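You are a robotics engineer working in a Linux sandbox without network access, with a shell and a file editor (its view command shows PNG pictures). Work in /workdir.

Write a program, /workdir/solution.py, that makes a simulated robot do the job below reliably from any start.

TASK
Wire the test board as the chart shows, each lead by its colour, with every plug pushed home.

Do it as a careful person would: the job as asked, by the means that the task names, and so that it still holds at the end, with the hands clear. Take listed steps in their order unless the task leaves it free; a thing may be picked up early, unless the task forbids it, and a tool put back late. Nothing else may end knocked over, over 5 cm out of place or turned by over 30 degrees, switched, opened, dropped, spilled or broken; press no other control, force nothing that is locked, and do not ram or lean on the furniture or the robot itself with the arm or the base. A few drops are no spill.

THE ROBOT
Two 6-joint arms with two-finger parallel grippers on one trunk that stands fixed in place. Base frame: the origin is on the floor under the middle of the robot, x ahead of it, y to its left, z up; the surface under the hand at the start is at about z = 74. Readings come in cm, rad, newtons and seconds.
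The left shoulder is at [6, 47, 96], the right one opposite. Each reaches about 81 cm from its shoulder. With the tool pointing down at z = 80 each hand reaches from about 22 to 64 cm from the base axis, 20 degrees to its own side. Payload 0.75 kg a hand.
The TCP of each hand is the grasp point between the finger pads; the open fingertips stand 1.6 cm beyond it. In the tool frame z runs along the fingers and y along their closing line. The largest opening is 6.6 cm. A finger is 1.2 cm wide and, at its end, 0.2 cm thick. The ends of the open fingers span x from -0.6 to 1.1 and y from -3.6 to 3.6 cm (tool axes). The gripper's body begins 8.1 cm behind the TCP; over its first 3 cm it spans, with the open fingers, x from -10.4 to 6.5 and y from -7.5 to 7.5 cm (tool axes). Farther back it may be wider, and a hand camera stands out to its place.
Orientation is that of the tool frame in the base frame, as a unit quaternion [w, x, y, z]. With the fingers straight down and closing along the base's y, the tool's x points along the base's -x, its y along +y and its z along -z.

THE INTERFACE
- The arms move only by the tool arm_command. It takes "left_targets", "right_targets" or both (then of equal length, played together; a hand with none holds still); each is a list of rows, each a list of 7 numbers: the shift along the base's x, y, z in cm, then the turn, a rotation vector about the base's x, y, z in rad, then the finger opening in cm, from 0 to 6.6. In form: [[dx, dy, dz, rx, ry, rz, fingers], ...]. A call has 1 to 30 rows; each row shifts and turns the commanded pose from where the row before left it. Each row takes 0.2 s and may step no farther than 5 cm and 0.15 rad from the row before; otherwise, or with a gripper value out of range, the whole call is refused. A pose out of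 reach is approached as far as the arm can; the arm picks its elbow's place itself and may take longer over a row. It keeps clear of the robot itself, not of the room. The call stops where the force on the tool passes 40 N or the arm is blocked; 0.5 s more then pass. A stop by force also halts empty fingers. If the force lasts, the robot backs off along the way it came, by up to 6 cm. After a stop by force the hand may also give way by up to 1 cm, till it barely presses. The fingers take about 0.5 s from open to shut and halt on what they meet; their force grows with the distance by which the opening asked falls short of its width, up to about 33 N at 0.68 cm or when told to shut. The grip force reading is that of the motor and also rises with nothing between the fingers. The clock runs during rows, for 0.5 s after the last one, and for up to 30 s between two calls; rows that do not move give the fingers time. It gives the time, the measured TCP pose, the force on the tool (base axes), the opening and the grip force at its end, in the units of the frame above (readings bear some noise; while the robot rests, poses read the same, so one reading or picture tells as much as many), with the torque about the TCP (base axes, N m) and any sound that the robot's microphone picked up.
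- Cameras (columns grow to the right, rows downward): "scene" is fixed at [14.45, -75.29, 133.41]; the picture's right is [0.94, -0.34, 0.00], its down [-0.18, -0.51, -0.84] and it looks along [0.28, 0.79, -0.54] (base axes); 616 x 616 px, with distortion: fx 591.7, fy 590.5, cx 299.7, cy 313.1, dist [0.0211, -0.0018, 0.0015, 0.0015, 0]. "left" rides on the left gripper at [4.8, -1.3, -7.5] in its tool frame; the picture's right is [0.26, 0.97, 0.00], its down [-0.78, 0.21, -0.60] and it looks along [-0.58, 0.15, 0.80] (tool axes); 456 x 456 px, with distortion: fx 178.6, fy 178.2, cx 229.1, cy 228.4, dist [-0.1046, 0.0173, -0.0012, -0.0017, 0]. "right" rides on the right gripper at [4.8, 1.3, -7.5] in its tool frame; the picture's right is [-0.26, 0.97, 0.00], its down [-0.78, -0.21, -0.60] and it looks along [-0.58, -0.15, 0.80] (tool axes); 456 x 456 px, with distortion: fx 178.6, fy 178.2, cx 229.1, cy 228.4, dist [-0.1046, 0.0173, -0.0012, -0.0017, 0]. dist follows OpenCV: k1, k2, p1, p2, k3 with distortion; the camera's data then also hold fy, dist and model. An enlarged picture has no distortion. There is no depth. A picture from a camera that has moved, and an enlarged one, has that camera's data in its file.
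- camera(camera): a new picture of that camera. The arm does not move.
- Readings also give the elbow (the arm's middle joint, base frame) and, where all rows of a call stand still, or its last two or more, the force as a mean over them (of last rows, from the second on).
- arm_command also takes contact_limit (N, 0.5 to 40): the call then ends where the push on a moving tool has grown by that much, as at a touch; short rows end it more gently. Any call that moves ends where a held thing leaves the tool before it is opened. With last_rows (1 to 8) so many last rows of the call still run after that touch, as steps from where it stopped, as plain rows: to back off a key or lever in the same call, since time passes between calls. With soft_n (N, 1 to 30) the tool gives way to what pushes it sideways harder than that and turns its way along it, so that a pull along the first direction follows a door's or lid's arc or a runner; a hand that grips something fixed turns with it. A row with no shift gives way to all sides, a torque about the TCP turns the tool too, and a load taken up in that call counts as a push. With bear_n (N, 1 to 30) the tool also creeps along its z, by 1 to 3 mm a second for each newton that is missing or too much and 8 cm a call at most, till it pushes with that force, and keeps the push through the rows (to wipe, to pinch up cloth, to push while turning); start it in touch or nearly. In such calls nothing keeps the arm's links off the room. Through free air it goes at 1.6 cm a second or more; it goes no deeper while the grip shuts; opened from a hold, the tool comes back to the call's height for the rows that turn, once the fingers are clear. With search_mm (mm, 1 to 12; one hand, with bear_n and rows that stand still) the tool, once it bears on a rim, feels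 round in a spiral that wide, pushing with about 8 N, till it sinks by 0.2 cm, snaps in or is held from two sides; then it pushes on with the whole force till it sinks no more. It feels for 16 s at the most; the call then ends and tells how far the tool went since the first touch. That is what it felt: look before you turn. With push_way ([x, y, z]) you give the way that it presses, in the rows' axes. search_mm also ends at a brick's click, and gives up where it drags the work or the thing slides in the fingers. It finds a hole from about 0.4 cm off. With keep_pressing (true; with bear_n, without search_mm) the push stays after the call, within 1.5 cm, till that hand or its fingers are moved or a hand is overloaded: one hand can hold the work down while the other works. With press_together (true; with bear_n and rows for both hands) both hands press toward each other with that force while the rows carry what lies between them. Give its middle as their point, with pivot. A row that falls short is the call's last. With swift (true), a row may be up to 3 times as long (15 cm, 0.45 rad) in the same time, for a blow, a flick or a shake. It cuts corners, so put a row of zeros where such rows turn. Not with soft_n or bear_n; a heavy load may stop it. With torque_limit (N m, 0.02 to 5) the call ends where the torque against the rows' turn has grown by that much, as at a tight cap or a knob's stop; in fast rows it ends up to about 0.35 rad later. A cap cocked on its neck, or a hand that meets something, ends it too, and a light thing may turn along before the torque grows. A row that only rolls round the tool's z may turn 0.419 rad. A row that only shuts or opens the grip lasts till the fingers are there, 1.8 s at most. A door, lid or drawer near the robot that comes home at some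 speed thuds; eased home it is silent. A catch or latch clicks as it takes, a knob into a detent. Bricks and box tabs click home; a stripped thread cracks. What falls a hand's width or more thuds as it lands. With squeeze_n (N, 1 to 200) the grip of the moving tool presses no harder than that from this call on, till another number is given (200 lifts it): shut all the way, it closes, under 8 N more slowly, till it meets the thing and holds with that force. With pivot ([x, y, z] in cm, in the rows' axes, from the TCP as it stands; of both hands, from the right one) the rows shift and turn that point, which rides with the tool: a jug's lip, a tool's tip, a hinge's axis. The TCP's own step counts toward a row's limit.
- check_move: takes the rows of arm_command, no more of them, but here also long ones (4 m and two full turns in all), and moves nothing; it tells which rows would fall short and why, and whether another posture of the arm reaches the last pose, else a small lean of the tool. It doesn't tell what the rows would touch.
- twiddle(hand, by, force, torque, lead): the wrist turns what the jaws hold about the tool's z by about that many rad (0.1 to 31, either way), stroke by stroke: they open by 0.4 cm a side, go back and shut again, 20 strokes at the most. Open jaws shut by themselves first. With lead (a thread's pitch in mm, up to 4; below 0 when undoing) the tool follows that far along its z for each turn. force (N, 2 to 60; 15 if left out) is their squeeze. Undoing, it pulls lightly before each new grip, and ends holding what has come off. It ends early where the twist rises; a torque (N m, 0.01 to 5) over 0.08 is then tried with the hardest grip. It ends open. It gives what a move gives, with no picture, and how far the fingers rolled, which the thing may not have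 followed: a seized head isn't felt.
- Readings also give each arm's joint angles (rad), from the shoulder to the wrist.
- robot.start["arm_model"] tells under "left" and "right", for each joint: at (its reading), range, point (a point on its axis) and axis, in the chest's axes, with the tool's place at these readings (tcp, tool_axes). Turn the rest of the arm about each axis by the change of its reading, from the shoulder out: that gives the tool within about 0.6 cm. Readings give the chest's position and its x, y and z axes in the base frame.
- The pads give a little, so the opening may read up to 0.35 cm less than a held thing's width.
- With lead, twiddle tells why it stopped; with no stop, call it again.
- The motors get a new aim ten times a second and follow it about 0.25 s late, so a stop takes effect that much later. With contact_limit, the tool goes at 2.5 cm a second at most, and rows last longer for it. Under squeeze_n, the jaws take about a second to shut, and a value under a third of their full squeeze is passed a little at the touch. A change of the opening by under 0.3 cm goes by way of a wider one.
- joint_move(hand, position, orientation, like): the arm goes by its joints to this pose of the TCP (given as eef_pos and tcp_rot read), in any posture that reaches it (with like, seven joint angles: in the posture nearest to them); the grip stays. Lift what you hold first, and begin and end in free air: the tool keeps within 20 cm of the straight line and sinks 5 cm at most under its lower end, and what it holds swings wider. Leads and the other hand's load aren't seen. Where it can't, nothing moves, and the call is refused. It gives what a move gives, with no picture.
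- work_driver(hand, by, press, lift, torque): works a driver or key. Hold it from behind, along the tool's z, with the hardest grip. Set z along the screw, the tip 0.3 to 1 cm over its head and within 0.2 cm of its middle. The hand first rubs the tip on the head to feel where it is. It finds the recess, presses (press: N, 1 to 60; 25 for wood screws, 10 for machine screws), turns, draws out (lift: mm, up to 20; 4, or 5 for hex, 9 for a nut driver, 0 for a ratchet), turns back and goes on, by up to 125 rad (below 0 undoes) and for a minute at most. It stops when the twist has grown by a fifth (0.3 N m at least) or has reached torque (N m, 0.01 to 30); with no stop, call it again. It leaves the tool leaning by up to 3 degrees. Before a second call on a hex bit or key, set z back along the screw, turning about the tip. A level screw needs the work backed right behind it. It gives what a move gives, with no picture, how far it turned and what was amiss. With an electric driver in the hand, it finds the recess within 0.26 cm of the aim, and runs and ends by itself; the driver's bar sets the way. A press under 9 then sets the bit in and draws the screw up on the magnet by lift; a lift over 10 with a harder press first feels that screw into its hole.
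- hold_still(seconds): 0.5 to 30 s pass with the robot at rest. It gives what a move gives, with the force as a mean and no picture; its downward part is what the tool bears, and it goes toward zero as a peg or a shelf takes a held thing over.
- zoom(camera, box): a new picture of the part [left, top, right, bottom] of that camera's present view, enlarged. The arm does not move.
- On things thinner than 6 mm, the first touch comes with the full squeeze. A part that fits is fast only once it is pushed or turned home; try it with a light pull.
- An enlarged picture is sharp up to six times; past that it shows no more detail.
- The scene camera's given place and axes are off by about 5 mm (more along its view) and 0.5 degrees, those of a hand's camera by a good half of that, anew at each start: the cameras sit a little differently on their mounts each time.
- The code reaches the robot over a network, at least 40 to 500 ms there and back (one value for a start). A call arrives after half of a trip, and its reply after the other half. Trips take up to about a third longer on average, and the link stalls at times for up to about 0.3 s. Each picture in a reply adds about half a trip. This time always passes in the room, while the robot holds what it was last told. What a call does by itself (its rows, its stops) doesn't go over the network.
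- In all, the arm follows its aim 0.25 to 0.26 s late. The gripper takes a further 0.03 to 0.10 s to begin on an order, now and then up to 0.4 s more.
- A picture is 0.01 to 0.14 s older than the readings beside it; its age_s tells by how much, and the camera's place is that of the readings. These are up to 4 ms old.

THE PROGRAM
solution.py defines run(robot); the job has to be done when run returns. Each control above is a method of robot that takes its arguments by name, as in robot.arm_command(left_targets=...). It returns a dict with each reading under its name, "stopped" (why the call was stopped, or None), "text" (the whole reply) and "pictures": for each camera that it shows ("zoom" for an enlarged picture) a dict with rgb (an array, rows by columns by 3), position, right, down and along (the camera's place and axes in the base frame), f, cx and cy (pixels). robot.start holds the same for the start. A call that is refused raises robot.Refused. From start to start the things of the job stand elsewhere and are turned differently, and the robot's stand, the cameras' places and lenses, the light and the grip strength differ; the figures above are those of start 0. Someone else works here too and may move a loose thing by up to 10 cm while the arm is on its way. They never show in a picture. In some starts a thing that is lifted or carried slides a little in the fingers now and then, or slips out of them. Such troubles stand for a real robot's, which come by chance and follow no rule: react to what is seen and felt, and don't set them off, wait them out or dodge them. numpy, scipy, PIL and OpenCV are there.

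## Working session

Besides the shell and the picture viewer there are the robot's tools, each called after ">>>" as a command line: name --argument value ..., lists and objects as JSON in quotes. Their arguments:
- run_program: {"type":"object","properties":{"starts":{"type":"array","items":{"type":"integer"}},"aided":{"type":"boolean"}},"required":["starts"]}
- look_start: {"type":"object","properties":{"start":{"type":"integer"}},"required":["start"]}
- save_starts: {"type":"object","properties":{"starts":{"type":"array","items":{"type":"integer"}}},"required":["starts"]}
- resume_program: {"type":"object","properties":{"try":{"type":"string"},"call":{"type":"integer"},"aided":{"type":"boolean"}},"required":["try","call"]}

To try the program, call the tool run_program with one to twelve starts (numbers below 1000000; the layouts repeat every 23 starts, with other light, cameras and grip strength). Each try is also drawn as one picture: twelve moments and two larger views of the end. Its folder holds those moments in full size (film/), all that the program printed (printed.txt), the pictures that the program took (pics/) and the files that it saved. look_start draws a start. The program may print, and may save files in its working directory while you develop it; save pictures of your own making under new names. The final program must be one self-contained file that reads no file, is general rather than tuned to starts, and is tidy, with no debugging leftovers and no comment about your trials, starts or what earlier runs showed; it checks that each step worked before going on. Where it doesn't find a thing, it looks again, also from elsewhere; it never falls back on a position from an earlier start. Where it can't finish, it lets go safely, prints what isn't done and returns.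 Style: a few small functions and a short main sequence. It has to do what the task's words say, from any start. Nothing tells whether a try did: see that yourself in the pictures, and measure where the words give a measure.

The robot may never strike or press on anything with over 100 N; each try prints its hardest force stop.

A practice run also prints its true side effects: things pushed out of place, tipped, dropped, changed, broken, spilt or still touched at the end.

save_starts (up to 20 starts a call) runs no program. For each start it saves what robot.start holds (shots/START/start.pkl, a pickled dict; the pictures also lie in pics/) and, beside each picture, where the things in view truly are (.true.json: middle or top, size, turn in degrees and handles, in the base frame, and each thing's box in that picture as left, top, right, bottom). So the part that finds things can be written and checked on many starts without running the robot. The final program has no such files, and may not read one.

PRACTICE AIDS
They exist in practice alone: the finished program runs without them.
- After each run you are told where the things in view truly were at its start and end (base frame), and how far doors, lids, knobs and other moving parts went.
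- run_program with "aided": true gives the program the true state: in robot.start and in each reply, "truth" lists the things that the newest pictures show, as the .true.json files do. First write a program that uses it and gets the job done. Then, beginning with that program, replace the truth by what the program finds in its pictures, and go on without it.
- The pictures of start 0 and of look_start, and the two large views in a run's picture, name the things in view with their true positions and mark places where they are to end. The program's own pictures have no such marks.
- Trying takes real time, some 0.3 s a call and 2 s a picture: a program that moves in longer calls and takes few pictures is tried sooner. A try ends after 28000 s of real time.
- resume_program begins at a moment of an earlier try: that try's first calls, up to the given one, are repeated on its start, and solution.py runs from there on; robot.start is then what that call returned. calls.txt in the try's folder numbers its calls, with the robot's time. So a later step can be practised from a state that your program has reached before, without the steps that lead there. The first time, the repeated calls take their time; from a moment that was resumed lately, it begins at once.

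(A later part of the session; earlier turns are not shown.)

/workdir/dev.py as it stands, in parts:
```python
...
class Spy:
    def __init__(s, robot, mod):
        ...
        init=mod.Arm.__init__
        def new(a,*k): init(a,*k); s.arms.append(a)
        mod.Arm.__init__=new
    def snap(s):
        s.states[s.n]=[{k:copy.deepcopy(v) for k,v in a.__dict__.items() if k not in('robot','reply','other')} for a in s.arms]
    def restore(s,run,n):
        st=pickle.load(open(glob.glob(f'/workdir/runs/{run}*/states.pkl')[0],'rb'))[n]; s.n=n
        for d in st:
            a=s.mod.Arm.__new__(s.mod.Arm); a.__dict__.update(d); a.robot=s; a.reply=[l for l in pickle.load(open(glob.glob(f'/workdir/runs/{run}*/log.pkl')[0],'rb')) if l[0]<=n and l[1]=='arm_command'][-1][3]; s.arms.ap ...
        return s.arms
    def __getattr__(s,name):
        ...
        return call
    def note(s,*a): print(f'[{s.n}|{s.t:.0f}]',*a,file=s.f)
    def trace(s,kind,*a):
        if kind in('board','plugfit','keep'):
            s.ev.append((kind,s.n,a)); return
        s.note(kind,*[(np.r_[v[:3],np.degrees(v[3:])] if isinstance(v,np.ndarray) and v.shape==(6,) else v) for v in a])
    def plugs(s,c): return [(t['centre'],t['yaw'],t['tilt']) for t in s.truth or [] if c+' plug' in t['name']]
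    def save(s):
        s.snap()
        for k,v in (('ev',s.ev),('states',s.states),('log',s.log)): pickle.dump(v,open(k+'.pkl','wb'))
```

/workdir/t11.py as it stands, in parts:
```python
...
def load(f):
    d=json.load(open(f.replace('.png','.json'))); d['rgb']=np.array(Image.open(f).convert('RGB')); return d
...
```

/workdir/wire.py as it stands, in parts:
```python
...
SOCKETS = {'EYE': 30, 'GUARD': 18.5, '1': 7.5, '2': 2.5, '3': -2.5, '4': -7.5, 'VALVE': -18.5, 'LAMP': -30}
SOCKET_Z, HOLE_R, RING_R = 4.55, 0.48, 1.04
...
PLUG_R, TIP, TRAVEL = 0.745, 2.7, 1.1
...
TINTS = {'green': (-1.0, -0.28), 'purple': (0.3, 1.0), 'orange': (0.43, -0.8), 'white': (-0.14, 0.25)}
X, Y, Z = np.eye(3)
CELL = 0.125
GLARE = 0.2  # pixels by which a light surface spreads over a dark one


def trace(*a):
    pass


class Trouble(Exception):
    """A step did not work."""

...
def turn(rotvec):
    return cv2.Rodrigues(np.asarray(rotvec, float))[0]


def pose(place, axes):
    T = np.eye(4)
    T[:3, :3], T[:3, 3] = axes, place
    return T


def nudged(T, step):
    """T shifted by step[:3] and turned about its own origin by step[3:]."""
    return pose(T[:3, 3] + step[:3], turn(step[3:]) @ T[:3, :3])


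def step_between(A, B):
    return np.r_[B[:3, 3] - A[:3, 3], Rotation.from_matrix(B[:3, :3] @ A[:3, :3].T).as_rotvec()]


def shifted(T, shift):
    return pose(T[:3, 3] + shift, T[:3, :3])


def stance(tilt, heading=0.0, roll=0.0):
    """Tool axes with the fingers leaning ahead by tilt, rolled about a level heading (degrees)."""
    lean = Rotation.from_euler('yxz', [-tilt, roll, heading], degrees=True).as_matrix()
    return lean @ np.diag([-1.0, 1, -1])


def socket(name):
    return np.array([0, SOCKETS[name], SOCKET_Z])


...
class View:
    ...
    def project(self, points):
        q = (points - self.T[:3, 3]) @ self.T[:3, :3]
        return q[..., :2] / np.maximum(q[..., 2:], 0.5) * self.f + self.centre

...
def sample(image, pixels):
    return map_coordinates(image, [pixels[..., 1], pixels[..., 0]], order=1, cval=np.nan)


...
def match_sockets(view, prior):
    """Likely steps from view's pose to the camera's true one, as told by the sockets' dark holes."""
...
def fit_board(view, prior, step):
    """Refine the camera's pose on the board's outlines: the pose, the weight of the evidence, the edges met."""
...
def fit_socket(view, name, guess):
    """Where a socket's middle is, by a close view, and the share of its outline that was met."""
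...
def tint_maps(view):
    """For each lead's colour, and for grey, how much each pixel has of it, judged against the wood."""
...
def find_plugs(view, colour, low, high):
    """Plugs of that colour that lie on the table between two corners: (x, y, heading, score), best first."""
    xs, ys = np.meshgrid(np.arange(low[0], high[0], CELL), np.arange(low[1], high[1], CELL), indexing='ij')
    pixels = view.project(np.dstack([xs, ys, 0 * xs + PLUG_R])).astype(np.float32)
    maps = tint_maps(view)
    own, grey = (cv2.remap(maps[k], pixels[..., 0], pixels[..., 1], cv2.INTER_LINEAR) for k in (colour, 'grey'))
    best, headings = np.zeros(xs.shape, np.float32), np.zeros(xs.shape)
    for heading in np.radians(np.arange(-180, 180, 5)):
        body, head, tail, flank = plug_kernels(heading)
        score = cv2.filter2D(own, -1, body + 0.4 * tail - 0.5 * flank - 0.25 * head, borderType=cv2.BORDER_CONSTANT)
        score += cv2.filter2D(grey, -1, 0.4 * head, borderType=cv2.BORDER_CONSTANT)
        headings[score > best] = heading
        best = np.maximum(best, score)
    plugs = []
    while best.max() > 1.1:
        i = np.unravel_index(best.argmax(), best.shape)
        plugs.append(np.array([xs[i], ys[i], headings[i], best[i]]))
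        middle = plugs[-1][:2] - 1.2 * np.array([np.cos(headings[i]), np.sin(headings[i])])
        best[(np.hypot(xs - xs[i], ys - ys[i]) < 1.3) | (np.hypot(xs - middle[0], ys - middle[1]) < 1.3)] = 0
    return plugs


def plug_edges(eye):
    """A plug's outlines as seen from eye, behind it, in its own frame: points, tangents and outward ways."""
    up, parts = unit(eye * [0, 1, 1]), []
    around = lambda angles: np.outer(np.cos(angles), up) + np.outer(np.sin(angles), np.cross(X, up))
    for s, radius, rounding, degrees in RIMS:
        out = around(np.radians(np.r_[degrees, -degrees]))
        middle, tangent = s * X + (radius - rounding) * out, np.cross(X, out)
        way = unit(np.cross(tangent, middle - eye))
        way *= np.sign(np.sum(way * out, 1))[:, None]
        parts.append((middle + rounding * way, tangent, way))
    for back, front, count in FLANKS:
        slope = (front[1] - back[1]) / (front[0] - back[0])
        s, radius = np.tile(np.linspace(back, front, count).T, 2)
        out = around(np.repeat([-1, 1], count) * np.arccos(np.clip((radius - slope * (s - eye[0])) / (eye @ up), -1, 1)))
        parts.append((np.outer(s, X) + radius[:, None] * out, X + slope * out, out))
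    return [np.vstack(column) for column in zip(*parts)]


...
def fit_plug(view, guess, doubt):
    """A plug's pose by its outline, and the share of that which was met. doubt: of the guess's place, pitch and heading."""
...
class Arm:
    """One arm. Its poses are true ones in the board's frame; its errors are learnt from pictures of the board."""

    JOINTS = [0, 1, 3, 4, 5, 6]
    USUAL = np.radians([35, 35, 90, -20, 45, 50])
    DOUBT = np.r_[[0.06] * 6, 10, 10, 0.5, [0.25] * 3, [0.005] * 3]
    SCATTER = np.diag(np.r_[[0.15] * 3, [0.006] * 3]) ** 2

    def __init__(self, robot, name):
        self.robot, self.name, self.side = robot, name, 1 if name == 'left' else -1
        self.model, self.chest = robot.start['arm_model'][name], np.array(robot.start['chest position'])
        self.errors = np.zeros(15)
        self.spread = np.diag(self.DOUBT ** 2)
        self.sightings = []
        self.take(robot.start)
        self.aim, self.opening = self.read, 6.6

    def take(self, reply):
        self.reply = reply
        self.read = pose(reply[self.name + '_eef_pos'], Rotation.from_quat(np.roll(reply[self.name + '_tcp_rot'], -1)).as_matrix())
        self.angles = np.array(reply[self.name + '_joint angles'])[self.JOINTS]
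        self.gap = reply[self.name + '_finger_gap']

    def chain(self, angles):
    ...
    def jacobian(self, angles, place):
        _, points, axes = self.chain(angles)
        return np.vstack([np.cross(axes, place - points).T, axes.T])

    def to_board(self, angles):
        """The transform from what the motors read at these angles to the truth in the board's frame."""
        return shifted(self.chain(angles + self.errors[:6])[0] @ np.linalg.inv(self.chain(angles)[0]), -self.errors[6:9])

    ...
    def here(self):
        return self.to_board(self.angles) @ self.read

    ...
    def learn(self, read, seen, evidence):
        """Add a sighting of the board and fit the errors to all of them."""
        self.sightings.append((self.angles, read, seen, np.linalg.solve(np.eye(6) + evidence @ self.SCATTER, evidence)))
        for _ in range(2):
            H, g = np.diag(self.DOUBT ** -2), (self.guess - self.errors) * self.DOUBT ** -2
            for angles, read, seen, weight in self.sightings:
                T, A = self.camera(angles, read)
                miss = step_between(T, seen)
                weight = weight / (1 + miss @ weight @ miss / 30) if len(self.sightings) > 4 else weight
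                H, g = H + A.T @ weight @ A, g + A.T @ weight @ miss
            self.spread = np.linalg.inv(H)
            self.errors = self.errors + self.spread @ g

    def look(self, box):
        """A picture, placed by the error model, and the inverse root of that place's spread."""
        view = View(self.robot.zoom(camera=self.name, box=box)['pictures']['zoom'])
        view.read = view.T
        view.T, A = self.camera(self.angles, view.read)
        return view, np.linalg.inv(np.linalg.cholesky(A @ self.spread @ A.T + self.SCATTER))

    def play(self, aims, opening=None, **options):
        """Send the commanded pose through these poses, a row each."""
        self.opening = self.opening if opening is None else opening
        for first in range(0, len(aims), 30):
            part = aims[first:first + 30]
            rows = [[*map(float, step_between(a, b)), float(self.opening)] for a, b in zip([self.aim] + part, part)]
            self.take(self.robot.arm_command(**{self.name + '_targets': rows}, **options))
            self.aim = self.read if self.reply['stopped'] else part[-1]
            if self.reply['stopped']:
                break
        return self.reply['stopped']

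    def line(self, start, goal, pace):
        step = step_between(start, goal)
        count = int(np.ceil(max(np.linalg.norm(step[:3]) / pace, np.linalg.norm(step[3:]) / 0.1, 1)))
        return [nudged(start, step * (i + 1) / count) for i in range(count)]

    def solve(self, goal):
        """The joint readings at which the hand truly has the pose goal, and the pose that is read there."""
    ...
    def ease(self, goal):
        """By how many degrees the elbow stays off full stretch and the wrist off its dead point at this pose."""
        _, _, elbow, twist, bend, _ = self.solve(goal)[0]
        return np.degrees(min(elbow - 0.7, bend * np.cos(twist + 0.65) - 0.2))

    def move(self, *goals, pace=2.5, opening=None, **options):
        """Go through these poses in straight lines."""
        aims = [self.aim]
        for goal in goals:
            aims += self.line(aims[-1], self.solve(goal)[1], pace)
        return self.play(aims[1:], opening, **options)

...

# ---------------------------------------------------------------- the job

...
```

```bash
cd /workdir; python3 - <<'E'
s=open('wire.py').read()
a=s.index("# ---------------------------------------------------------------- the job")
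s=s[:a]+'''# ---------------------------------------------------------------- finding things

def sight_board(arm):
    """Take a picture, find the board in it and learn from that. Tells how many edge points were met."""
    view, prior = arm.look(WIDE)
    steps = [np.zeros(6)] if arm.sightings else match_sockets(view, prior)
    if not steps:
        return 0
    seen, evidence, met = max((fit_board(view, prior, step) for step in steps), key=lambda fit: len(fit[2]))
    trace('sight', arm.name, len(met), step_between(view.T, seen))
    if len(met) >= (60 if arm.sightings else 170):
        arm.learn(view.read, seen, evidence)
    return len(met)


def calibrate(arm):
    """Find the board, then learn the arm's errors from views all over its working space."""
    s = arm.side
    park(arm.other)
    for x, y, z, tilt in [(37, 11, 96, 37), (34, 6, 95, 42), (38, 14, 93, 33), (32, 10, 99, 40)]:
        arm.forget()
        arm.play(arm.line(arm.aim, pose([x, y * s, z], stance(tilt)), 3), WIDE_OPEN)
        sight_board(arm)
        for x, y, z, tilt, heading, roll in TOUR:
            if not arm.sightings:
                break
            arm.move(pose([x, y * s, z], stance(tilt, heading * s, roll * s)))
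            if sight_board(arm) < 170 and len(arm.sightings) <= 2:
                break
        if len(arm.sightings) >= len(TOUR) - 1:
            return
    raise Trouble(f'the {arm.name} hand does not find the board')


def survey(arms, colour):
    """The loose plugs of that colour, and the points of the table that leads lie on."""
    for arm, (x, y, z, tilt) in [(arms[0], view) for view in SURVEYS] + [(arms[1], view) for view in SURVEYS]:
        park(arm.other)
        arm.move(pose([x, y * arm.side, z], stance(tilt)), opening=WIDE_OPEN)
        view = arm.look(WIDE)[0]
        plugs = find_plugs(view, colour, (-36, y * arm.side - 30), (-2, y * arm.side + 30))
        trace('survey', arm.name, colour, [np.round(p[:2, 3], 1).tolist() + [round(np.degrees(heading_of(p)))] for p in plugs])
        if plugs:
            return plugs[:2], find_cables(view)
    raise Trouble(f'no loose {colour} plug is in sight')


def clutter(cables, plug, length, inner, outer):
    """The area of leads in two strips beside a lying plug."""
    along, aside = np.abs((cables - plug[:2, 3]) @ plug[:2, :2]).T
    return np.sum((along < length) & (aside >= inner) & (aside < outer)) * (2 * CELL) ** 2


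def see_held(arm, view, first):
    """Find the plug between the fingers."""
    for doubt in [[0.1, 0.1, 0.1, 0.02, 0.01], [0.45, 0.3, 0.3, 0.1, 0.02]][first:]:
        plug, share = fit_plug(view, arm.here @ arm.held, doubt)
        trace('held', round(share, 2), (np.linalg.inv(arm.here) @ plug)[:3, 3], round(np.degrees(np.arcsin((np.linalg.inv(arm.here) @ plug)[2, 0])), 1))
        if share > 0.45:
            arm.held = np.linalg.inv(arm.here) @ plug
            return
    raise Trouble('the plug is not seen between the fingers')


# ---------------------------------------------------------------- handling plugs

def hand_for(plug, held, roll, back=0.0):
    """The hand's pose for a plug's pose, rolled about the plug (degrees) and drawn back along the fingers."""
    return plug @ pose(np.zeros(3), turn(np.radians(roll) * X)) @ np.linalg.inv(held) @ pose(-back * Z, np.eye(3))


def comfort(arm, hand):
    """Below zero where the arm cannot take this pose near the table or the gripper would touch the board."""
    corners = BODY @ hand[:3, :3].T + hand[:3, 3]
    return min(arm.ease(hand), 8) if np.all((corners[:, 0] < -1) | (corners[:, 2] > 13.3)) else -99


def choose_grasp(arm, plug, tilts):
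    """The best way to take a lying plug: its pose in the hand and the roll, or None."""
    grasps = [(pose(GRIP, stance(tilt).T), roll) for tilt in tilts for roll in (0, 10, -10)]
    best = max(grasps, key=lambda grasp: comfort(arm, hand_for(plug, *grasp)))
    return best if comfort(arm, hand_for(plug, *best)) >= 0 else None


def park(arm):
    goal = pose([28, 30 * arm.side, 100], stance(0))
    if not np.allclose(arm.aim, goal):
        arm.play(arm.line(arm.aim, goal, 3))


def pick(arm, colour, plug, held, roll):
    """Take a lying plug by its body and lift it."""
    park(arm.other)
    hover = hand_for(plug, held, roll, 5)
    arm.move(shifted(hover, 7 * Z), hover, opening=OPEN)
    near = find_plugs(arm.look(NEAR)[0], colour, plug[:2, 3] - 6, plug[:2, 3] + 6)
    near = [p for p in near if np.linalg.norm(p[:3, 3] - plug[:3, 3]) < 2.5 and p[:3, 0] @ plug[:3, 0] > 0.9]
    if not near:
        raise Trouble(f'the {colour} plug has moved')
    plug = near[0]
    for back in (3.4, 2.1):
        arm.creep(hand_for(plug, held, roll, back))
        seen, share = fit_plug(arm.look(CLOSE)[0], plug, [0.4, 0.3, 0.2, 0.012, 0.05])
        trace('lying', round(share, 2), step_between(plug, seen), seen[:3, 3])
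        if share > 0.4:
            plug = pose(seen[:3, 3], turn(heading_of(seen) * Z))
    for back in (0.9, 0):
        arm.creep(hand_for(plug, held, roll, back))
    arm.grip(0)
    trace('gripped', arm.gap, step_between(hand_for(plug, held, roll), arm.here))
    if not 1.15 < arm.gap < 1.6:
        raise Trouble(f'the fingers did not close on the {colour} plug alone')
    arm.held, arm.roll = held, roll
    arm.move(hand_for(pose([min(plug[0, 3] - 1, -9), plug[1, 3], CARRY], plug[:3, :3]), held, roll))
    see_held(arm, arm.look(CLOSE)[0], True)


def lay_down(arm, plug, roll):
    """Put the held plug on the table, let go and rise."""
    at = lambda height: hand_for(shifted(plug, height * Z), arm.held, roll)
    arm.move(at(CARRY - PLUG_R), at(3.5))
    for height in (2, 1, 0.35):
        arm.creep(at(height))
    let_go(arm)


def let_go(arm):
    """Open the fingers and draw them back and up."""
    arm.held = None
    arm.grip(OPEN)
    arm.creep(arm.here @ pose(-3.5 * Z, np.eye(3)), pace=1)
    rise(arm)


def rise(arm):
    x, y, z = arm.here[:3, 3]
    arm.move(pose([min(x, -9), y, max(z, 15)], arm.here[:3, :3]))


def free_spot(arm, taker, cables, near):
    """A clear place where arm can lay the held plug and taker can take it: the plug's pose and the roll."""
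    spots = [lying(x, y, heading) for x in range(-23, -10, 2) for y in range(-26, 27, 2) for heading in (0, -0.35, 0.35)]
    spots.sort(key=lambda p: clutter(cables, p, 3.5, 0, 3) + 0.03 * np.linalg.norm(p[:2, 3] - near) + abs(heading_of(p)))
    for spot in spots:
        if taker.side * spot[1, 3] > -12 and arm.side * spot[1, 3] > -12 and taker.ease(hand_for(spot, pose(GRIP, stance(TILTS[0]).T), 0)) > 6:
            for roll in (0, -10 * arm.side):
                if comfort(arm, hand_for(spot, arm.held, roll)) > 3:
                    return spot, roll
    raise Trouble('there is no place to lay the plug')


def push(arm):
    """Press the held plug ahead, harder step by step, then ease off. Tells whether it snapped home."""
    way = arm.to_board(arm.angles)[:3, :3].T @ X
    depths, strain, arm.heard = [arm.read[:3, 3] @ way], np.zeros(6), ''
    idle = arm.force @ way
    while len(depths) <= 12 and 'snap' not in arm.heard and np.linalg.norm(arm.force) < 31:
        J = arm.jacobian(arm.angles, arm.read[:3, 3])
        step = J @ (J.T @ np.r_[2.8 * way, 0, 0, 0] / arm.STIFFNESS)
        went = depths[-1] - depths[-2] if len(depths) > 1 else 0
        arm.play(arm.line(arm.aim, nudged(arm.aim, step + np.r_[went * way, 0, 0, 0]), 0.2))
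        strain += step
        depths.append(arm.read[:3, 3] @ way)
        trace('push', round(depths[-1] - depths[0], 2), round(idle - arm.force @ way, 1), arm.heard)
        if len(depths) > 5 and depths[-1] - depths[-4] < 0.1 and depths[-1] - depths[0] < 0.55:
            break
    arm.play(arm.line(arm.aim, nudged(arm.aim, -0.85 * strain), 0.4))
    return 'snap' in arm.heard


def insert(arm, name):
    """Bring the held plug before a socket, line it up by sight and push it home. Gives its pose there."""
    hole, bias = socket(name), np.zeros(3)
    at = lambda back, up=0: pose(hole + bias + [-TIP - back, 0, up], np.eye(3))
    roll = max([0, -10, 10, -17, 17, -24, 24, -31, 31], key=lambda roll: min(arm.ease(hand_for(at(-1), arm.held, roll)), 10))
    trace('insert', name, roll, arm.ease(hand_for(at(-1), arm.held, roll)))
    arm.roll = roll
    arm.move(hand_for(at(6, CARRY - SOCKET_Z), arm.held, roll), hand_for(at(4.6, 1), arm.held, roll))
    for lift in (0, 0, 0.13, -0.26):
        bias[2] += lift
        for back in (3.4, 2.5, 1.7):
            arm.creep(hand_for(at(back), arm.held, roll))
            view = arm.look(CLOSE)[0]
            see_held(arm, view, False)
            seen, share = fit_socket(view, name, hole)
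            trace('hole', round(share, 2), seen - socket(name))
            if share > 0.5:
                hole = seen
        for back in (0.9, 0.35, -0.15):
            arm.creep(hand_for(at(back), arm.held, roll), pace=0.15)
        trace('tip', (arm.here @ arm.held)[:3] @ [TIP, 0, 0, 1] - hole, bias)
        home = push(arm)
        tip = (arm.here @ arm.held)[:3] @ [TIP, 0, 0, 1]
        trace('pushed', home, tip - hole)
        if home:
            return arm.here @ arm.held
        sight = hole - view.T[:3, 3]
        if abs(tip[0] - hole[0]) < 0.5:
            bias += sight * (tip - hole - bias)[0] / sight[0]
        for back in (1.5, 4.4):
            arm.creep(hand_for(at(back), arm.held, roll))
    raise Trouble(f'the plug does not go into {name}')


def seated(arm, colour, home, hand):
    """Whether a plug of that colour is seen at its pose home; hand is the pose in which it was pushed there."""
    park(arm.other)
    above = hand @ pose(-3.5 * Z, np.eye(3))
    arm.move(shifted(above, [-4, 0, 6]), shifted(above, Z), opening=OPEN)
    view = arm.look(CLOSE)[0]
    plug, share = fit_plug(view, home, [0.2, 0.2, 0.2, 0.012, 0.01])
    trace('seated', colour, round(share, 2), step_between(home, plug))
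    rise(arm)
    return share > 0.35 and home[0, 3] - plug[0, 3] < 0.5


def recover(arm):
    """After a mishap, lay down what is held and get the hand clear."""
    try:
        if arm.held is not None and arm.gap > 1:
            x, y, _ = (arm.here @ arm.held)[:3, 3]
            arm.creep(shifted(arm.here, -np.clip(x + 8, 0, 7) * X))
            lay_down(arm, lying(min(x, -13), y, 0), arm.roll / 2)
        elif arm.here[2, 3] < 12:
            let_go(arm)
    except Trouble:
        arm.held = None
        arm.play(arm.line(arm.aim, shifted(arm.read, [-4, 0, 12]), 2), OPEN)


# ---------------------------------------------------------------- the job

def advance(arm, colour, names, done):
    """Take one loose plug of a lead to its socket, or else to where that socket's arm can take it."""
    plugs, cables = survey([arm, arm.other] if arm.turn % 2 == 0 else [arm.other, arm], colour)
    cost = lambda plug, name: 10 * clutter(cables, plug, 1.5, 1.1, 2.4) + abs(plug[1, 3] - SOCKETS[name]) + 30 * (choose_grasp(arm, plug, TILTS) is None)
    plug, name = min(itertools.product(plugs, names), key=lambda pair: cost(*pair))
    trace('chosen', plug[:2, 3], name, clutter(cables, plug, 1.5, 1.1, 2.4))
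    grasp = choose_grasp(arm, plug, TILTS)
    if grasp:
        pick(arm, colour, plug, *grasp)
        home, hand = insert(arm, name), arm.here
        let_go(arm)
        done[name] = arm, colour, home, hand
        return
    for helper in sorted([arm, arm.other], key=lambda helper: -helper.side * plug[1, 3]):
        grasp = choose_grasp(helper, plug, TILTS + (15, 5))
        if grasp:
            pick(helper, colour, plug, *grasp)
            spot, roll = free_spot(helper, arm, cables, plug[:2, 3])
            trace('spot', helper.name, spot[:2, 3], heading_of(spot), roll, clutter(cables, spot, 3.5, 0, 3))
            return lay_down(helper, spot, roll)
    raise Trouble(f'the {colour} plug lies out of reach')


def wire_lead(arms, colour, done):
    arm = arms[SOCKETS[WIRING[colour][0]] < 0]
    arm.turn = 0
    for _ in range(6):
        names = [name for name in WIRING[colour] if name not in done]
        if not names:
            return
        try:
            advance(arm, colour, names, done)
        except Trouble as trouble:
            print(f'{trouble}; trying again')
            trace('TROUBLE', str(trouble))
            for each in arms:
                recover(each)


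def run(robot):
    arms = left, right = Arm(robot, 'left'), Arm(robot, 'right')
    left.other, right.other = right, left
    done = {}
    try:
        for arm in arms:
            calibrate(arm)
        for _ in range(2):
            for colour in WIRING:
                wire_lead(arms, colour, done)
            done = {name: done[name] for name in SOCKETS if name in done and seated(*done[name])}
            if len(done) == len(SOCKETS):
                break
    except Trouble as trouble:
        print(trouble)
    for arm in arms:
        park(arm)
    missing = [name for name in SOCKETS if name not in done]
    print(f'Not plugged in: {", ".join(missing)}' if missing else 'All plugs are home.')
'''
s=s.replace("X, Y, Z = np.eye(3)\n","""X, Y, Z = np.eye(3)
WIRING = {'orange': ('4', 'VALVE'), 'green': ('1', 'GUARD'), 'purple': ('2', 'EYE'), 'white': ('3', 'LAMP')}
WIDE, NEAR, CLOSE = [48, 0, 408, 360], [108, 20, 348, 260], [168, 140, 288, 260]
WIDE_OPEN, OPEN, CARRY = 6.6, 2.8, 7.5
GRIP = np.array([0.1, 0, 1.25])
TILTS = (30, 24)
BODY = np.array([[x, side * y, -8.1] for x, y in [(-10.4, 3), (-4, 7.5), (6.5, 7.5)] for side in (-1, 1)])
TOUR = [(-17, 8, 15, 35, 0, 0), (-14, 16, 17, 30, -15, 0), (-13, 6, 14, 30, 10, -15), (-12, 20, 18, 20, -10, 0),
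        (-6, 28, 15, 15, 0, 0), (-6, 15, 14, 15, 15, 0), (-8, 6, 13, 18, 0, -25)]
SURVEYS = [(-16, 12, 22, 12), (-13, 24, 20, 8), (-22, 3, 20, 5)]
""")
s=s.replace('''def socket(name):''','''def lying(x, y, heading):
    """The pose of a plug on the table; its x points to the pin."""
    return pose([x, y, PLUG_R], turn(heading * Z))


def heading_of(plug):
    return np.arctan2(plug[1, 0], plug[0, 0])


def socket(name):''')
s=s.replace('''    """Plugs of that colour that lie on the table between two corners: (x, y, heading, score), best first."""''','''    """The poses of the plugs of that colour that lie on the table between two corners, the clearest first."""''')
s=s.replace('''        plugs.append(np.array([xs[i], ys[i], headings[i], best[i]]))
        middle = plugs[-1][:2] - 1.2 * np.array([np.cos(headings[i]), np.sin(headings[i])])
''','''        trace('found', colour, xs[i], ys[i], round(np.degrees(headings[i])), round(float(best[i]), 2))
        plugs.append(lying(xs[i], ys[i], headings[i]) @ pose(-0.4 * X, np.eye(3)))
        middle = plugs[-1][:3] @ [-0.8, 0, 0, 1]
''')
s=s.replace('''def plug_edges(eye):''','''def find_cables(view):
    """The points of the table, on a grid, that leads lie on."""
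    grid = np.mgrid[-36:-3:2 * CELL, -45:45:2 * CELL].reshape(2, -1).T
    maps = tint_maps(view)
    return grid[sample(np.max([maps[colour] for colour in TINTS], 0), view.project(np.c_[grid, np.full(len(grid), 0.5)])) > 0.4]


def plug_edges(eye):''')
# arm
s=s.replace('''        self.errors = np.zeros(15)
        self.spread = np.diag(self.DOUBT ** 2)
        self.sightings = []
        self.take(robot.start)
        self.aim, self.opening = self.read, 6.6
''','''        self.heard, self.held, self.roll = '', None, 0
        self.forget()
        self.take(robot.start)
        self.aim, self.opening = self.read, WIDE_OPEN

    def forget(self):
        self.errors, self.spread, self.sightings = self.GUESS, np.diag(self.DOUBT ** 2), []
''')
s=s.replace("    DOUBT = np.r_[","    STIFFNESS = 100 * np.array([145, 195, 500, 77, 115, 30])\n    GUESS = np.r_[np.zeros(6), 55, 0, 74, np.zeros(6)]\n    DOUBT = np.r_[").replace("self.guess","self.GUESS")
s=s.replace('''        self.reply = reply
''','').replace('''        self.gap = reply[self.name + '_finger_gap']
''','''        self.gap, self.force = reply[self.name + '_finger_gap'], np.array(reply[self.name + '_wrist_force'])
        self.heard += str(reply.get('heard') or '')
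''')
a=s.index("    def play("); b=s.index("    def line(")
s=s[:a]+'''    def send(self, rows):
        reply = self.robot.arm_command(**{self.name + '_targets': [[float(v) for v in row] for row in rows]})
        self.take(reply)
        if reply['stopped']:
            self.aim = self.read
            raise Trouble(f'the {self.name} arm stopped: {reply["stopped"]}')

    def play(self, aims, opening=None):
        """Send the commanded pose through these poses, a row each."""
        self.opening = self.opening if opening is None else opening
        for first in range(0, len(aims), 30):
            part = aims[first:first + 30]
            self.send([[*step_between(a, b), self.opening] for a, b in zip([self.aim] + part, part)])
            self.aim = part[-1]
        if self.held is not None and self.gap < 1:
            raise Trouble('the plug slipped out of the fingers')

'''+s[b:]
a=s.index("    def move("); b=s.index("# ---------------------------------------------------------------- finding things")
s=s[:a]+'''    def move(self, *goals, opening=None):
        """Go through these poses in straight lines."""
        aims = [self.aim]
        for goal in goals:
            aims += self.line(aims[-1], self.solve(goal)[1], 2.5)
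        self.play(aims[1:], opening)

    def creep(self, goal, pace=0.4):
        """Shift the command by what is missing to goal. That is exact while the joints keep their way, despite friction."""
        self.play(self.line(self.aim, nudged(self.aim, step_between(self.read, self.solve(goal)[1])), pace))
        trace('creep', self.name, step_between(goal, self.here), np.round(np.degrees(self.angles)).astype(int).tolist())

    def grip(self, opening):
        """Bring the fingers gently to this opening."""
        self.opening = opening
        self.send([[0] * 6 + [min(gap, WIDE_OPEN)] for gap in [*np.linspace(self.gap, max(opening, 0.7), 7)[1:], opening, opening]])


'''+s[b:]
open('wire.py','w').write(s)
E
cat > solution.py <<'E'
import sys; sys.path.insert(0,'/workdir')
import wire, dev
def run(robot):
    robot=dev.Spy(robot,wire)
    try: wire.run(robot)
    finally: robot.save()
E
python3 - <<'E'
s=open('/workdir/dev.py').read()
s=s.replace("""        s.note(kind,*[(""","""        if kind in('survey','lying','held','pushed','tip'): a=a+('T',s.plugs(getattr(s,'colour','zz')))
        if kind=='found': s.colour=a[0]
        s.note(kind,*[(""")
s=s.replace("""a.reply=[l for l in pickle.load(open(glob.glob(f'/workdir/runs/{run}*/log.pkl')[0],'rb')) if l[0]<=n and l[1]=='arm_command'][-1][3]; s.arms.append(a)
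""","""s.arms.append(a)
        s.arms[0].other,s.arms[1].other=s.arms[1],s.arms[0]
""")
s=s.replace("[(t['centre'],t['yaw'],t['tilt']) for","[(*t['centre'],int(t['yaw']+90),t['tilt']) for")
s=s.replace("s.n=0;","s.n=0; s.t0=time.time();").replace("f'[{s.n}|{s.t:.0f}]'","f'[{s.n}|{s.t:.0f}|{time.time()-s.t0:.0f}]'")
open('/workdir/dev.py','w').write(s)
E
python3 -c "import wire"; python3 - <<'E'
import pickle
L=pickle.load(open('/workdir/runs/015_start3/log.pkl','rb'))
print([ (l[0],l[3].get('heard')) for l in L][-6:]); print(L[-3][3].keys())
E
```

```text
[(111, None), (112, None), (113, None), (114, 'snap'), (115, None), (116, None)]
dict_keys(['stopped', 'text', 't', 'left_eef_pos', 'left_tcp_rot', 'left_wrist_force', 'left_moment', 'left_finger_gap', 'left_gripper_force', 'left_joint angles', 'left_elbow', 'right_eef_pos', 'right_tcp_rot', 'right_wrist_force', 'right_moment', 'right_finger_gap', 'right_gripper_force', 'right_joint angles', 'right_elbow', "left joints allow a turn about the tool's z of", 'chest position', 'chest axes', 'heard', 'truth'])
```

>>> run_program --starts '[3]' --aided true

```text
start 3: the program ran to its end; ended at 834 s after 620 calls; force stops 1, the hardest at 40 N; side effects: none; picture: runs/016_start3/film.png
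truly, at the start (base frame, cm): green lead middle [29.5, -14.2, 74.3]; green plug middle [37.5, -3.6, 74.7], turned -56.0 degrees; green plug middle [42.3, -10.8, 74.7], turned -56.0 degrees; purple lead middle [30.6, 26.0, 74.3]; purple plug middle [43.0, 30.6, 74.7], turned -89.0 degrees; purple plug middle [43.2, 22.0, 74.7], turned -89.0 degrees; white lead middle [33.3, -30.6, 74.3]; white plug middle [45.5, -25.5, 74.7], turned -86.0 degrees; white plug middle [46.1, -34.1, 74.7], turned -86.0 degrees; orange lead middle [31.3, 4.9, 74.3]; orange plug middle [42.8, 11.5, 74.7], turned -79.0 degrees; orange plug middle [44.3, 3.0, 74.7], turned -79.0 degrees; wiring chart middle [71.3, -9.2, 90.3], turned -88.0 degrees
truly, at the end (base frame, cm): green lead middle [41.0, 10.2, 76.5]; green plug middle [51.9, 4.5, 78.5], turned -90.0 degrees; green plug middle [51.9, 15.5, 78.6], turned -90.0 degrees; purple lead middle [41.4, 13.4, 76.8]; purple plug middle [51.9, 27.0, 78.6], turned -90.0 degrees; purple plug middle [51.8, -0.4, 78.5], turned -94.0 degrees; white lead middle [41.4, -19.3, 77.0]; white plug middle [51.9, -5.6, 78.5], turned -88.0 degrees; white plug middle [51.9, -33.0, 78.5], turned -89.0 degrees; orange lead middle [42.6, -16.7, 78.3]; orange plug middle [51.9, -10.5, 78.5], turned -89.0 degrees; orange plug middle [51.8, -21.5, 78.6], turned -90.0 degrees
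the right arm stopped: stopped in row 8 (right hand): the held thing left the tool; the commanded pose is now the measured one; trying again
the right arm stopped: stopped in row 6 (right hand): the force on the tool passed its limit at 40 N (the readings are from after the stop); the commanded pose is now the measured one; trying again
the fingers did not close on the orange plug alone; trying again
the fingers did not close on the orange plug alone; trying again
the plug does not go into VALVE; trying again
the white plug has moved; trying again
the white plug has moved; trying again
the white plug has moved; trying again
the white plug has moved; trying again
Not plugged in: 2
```

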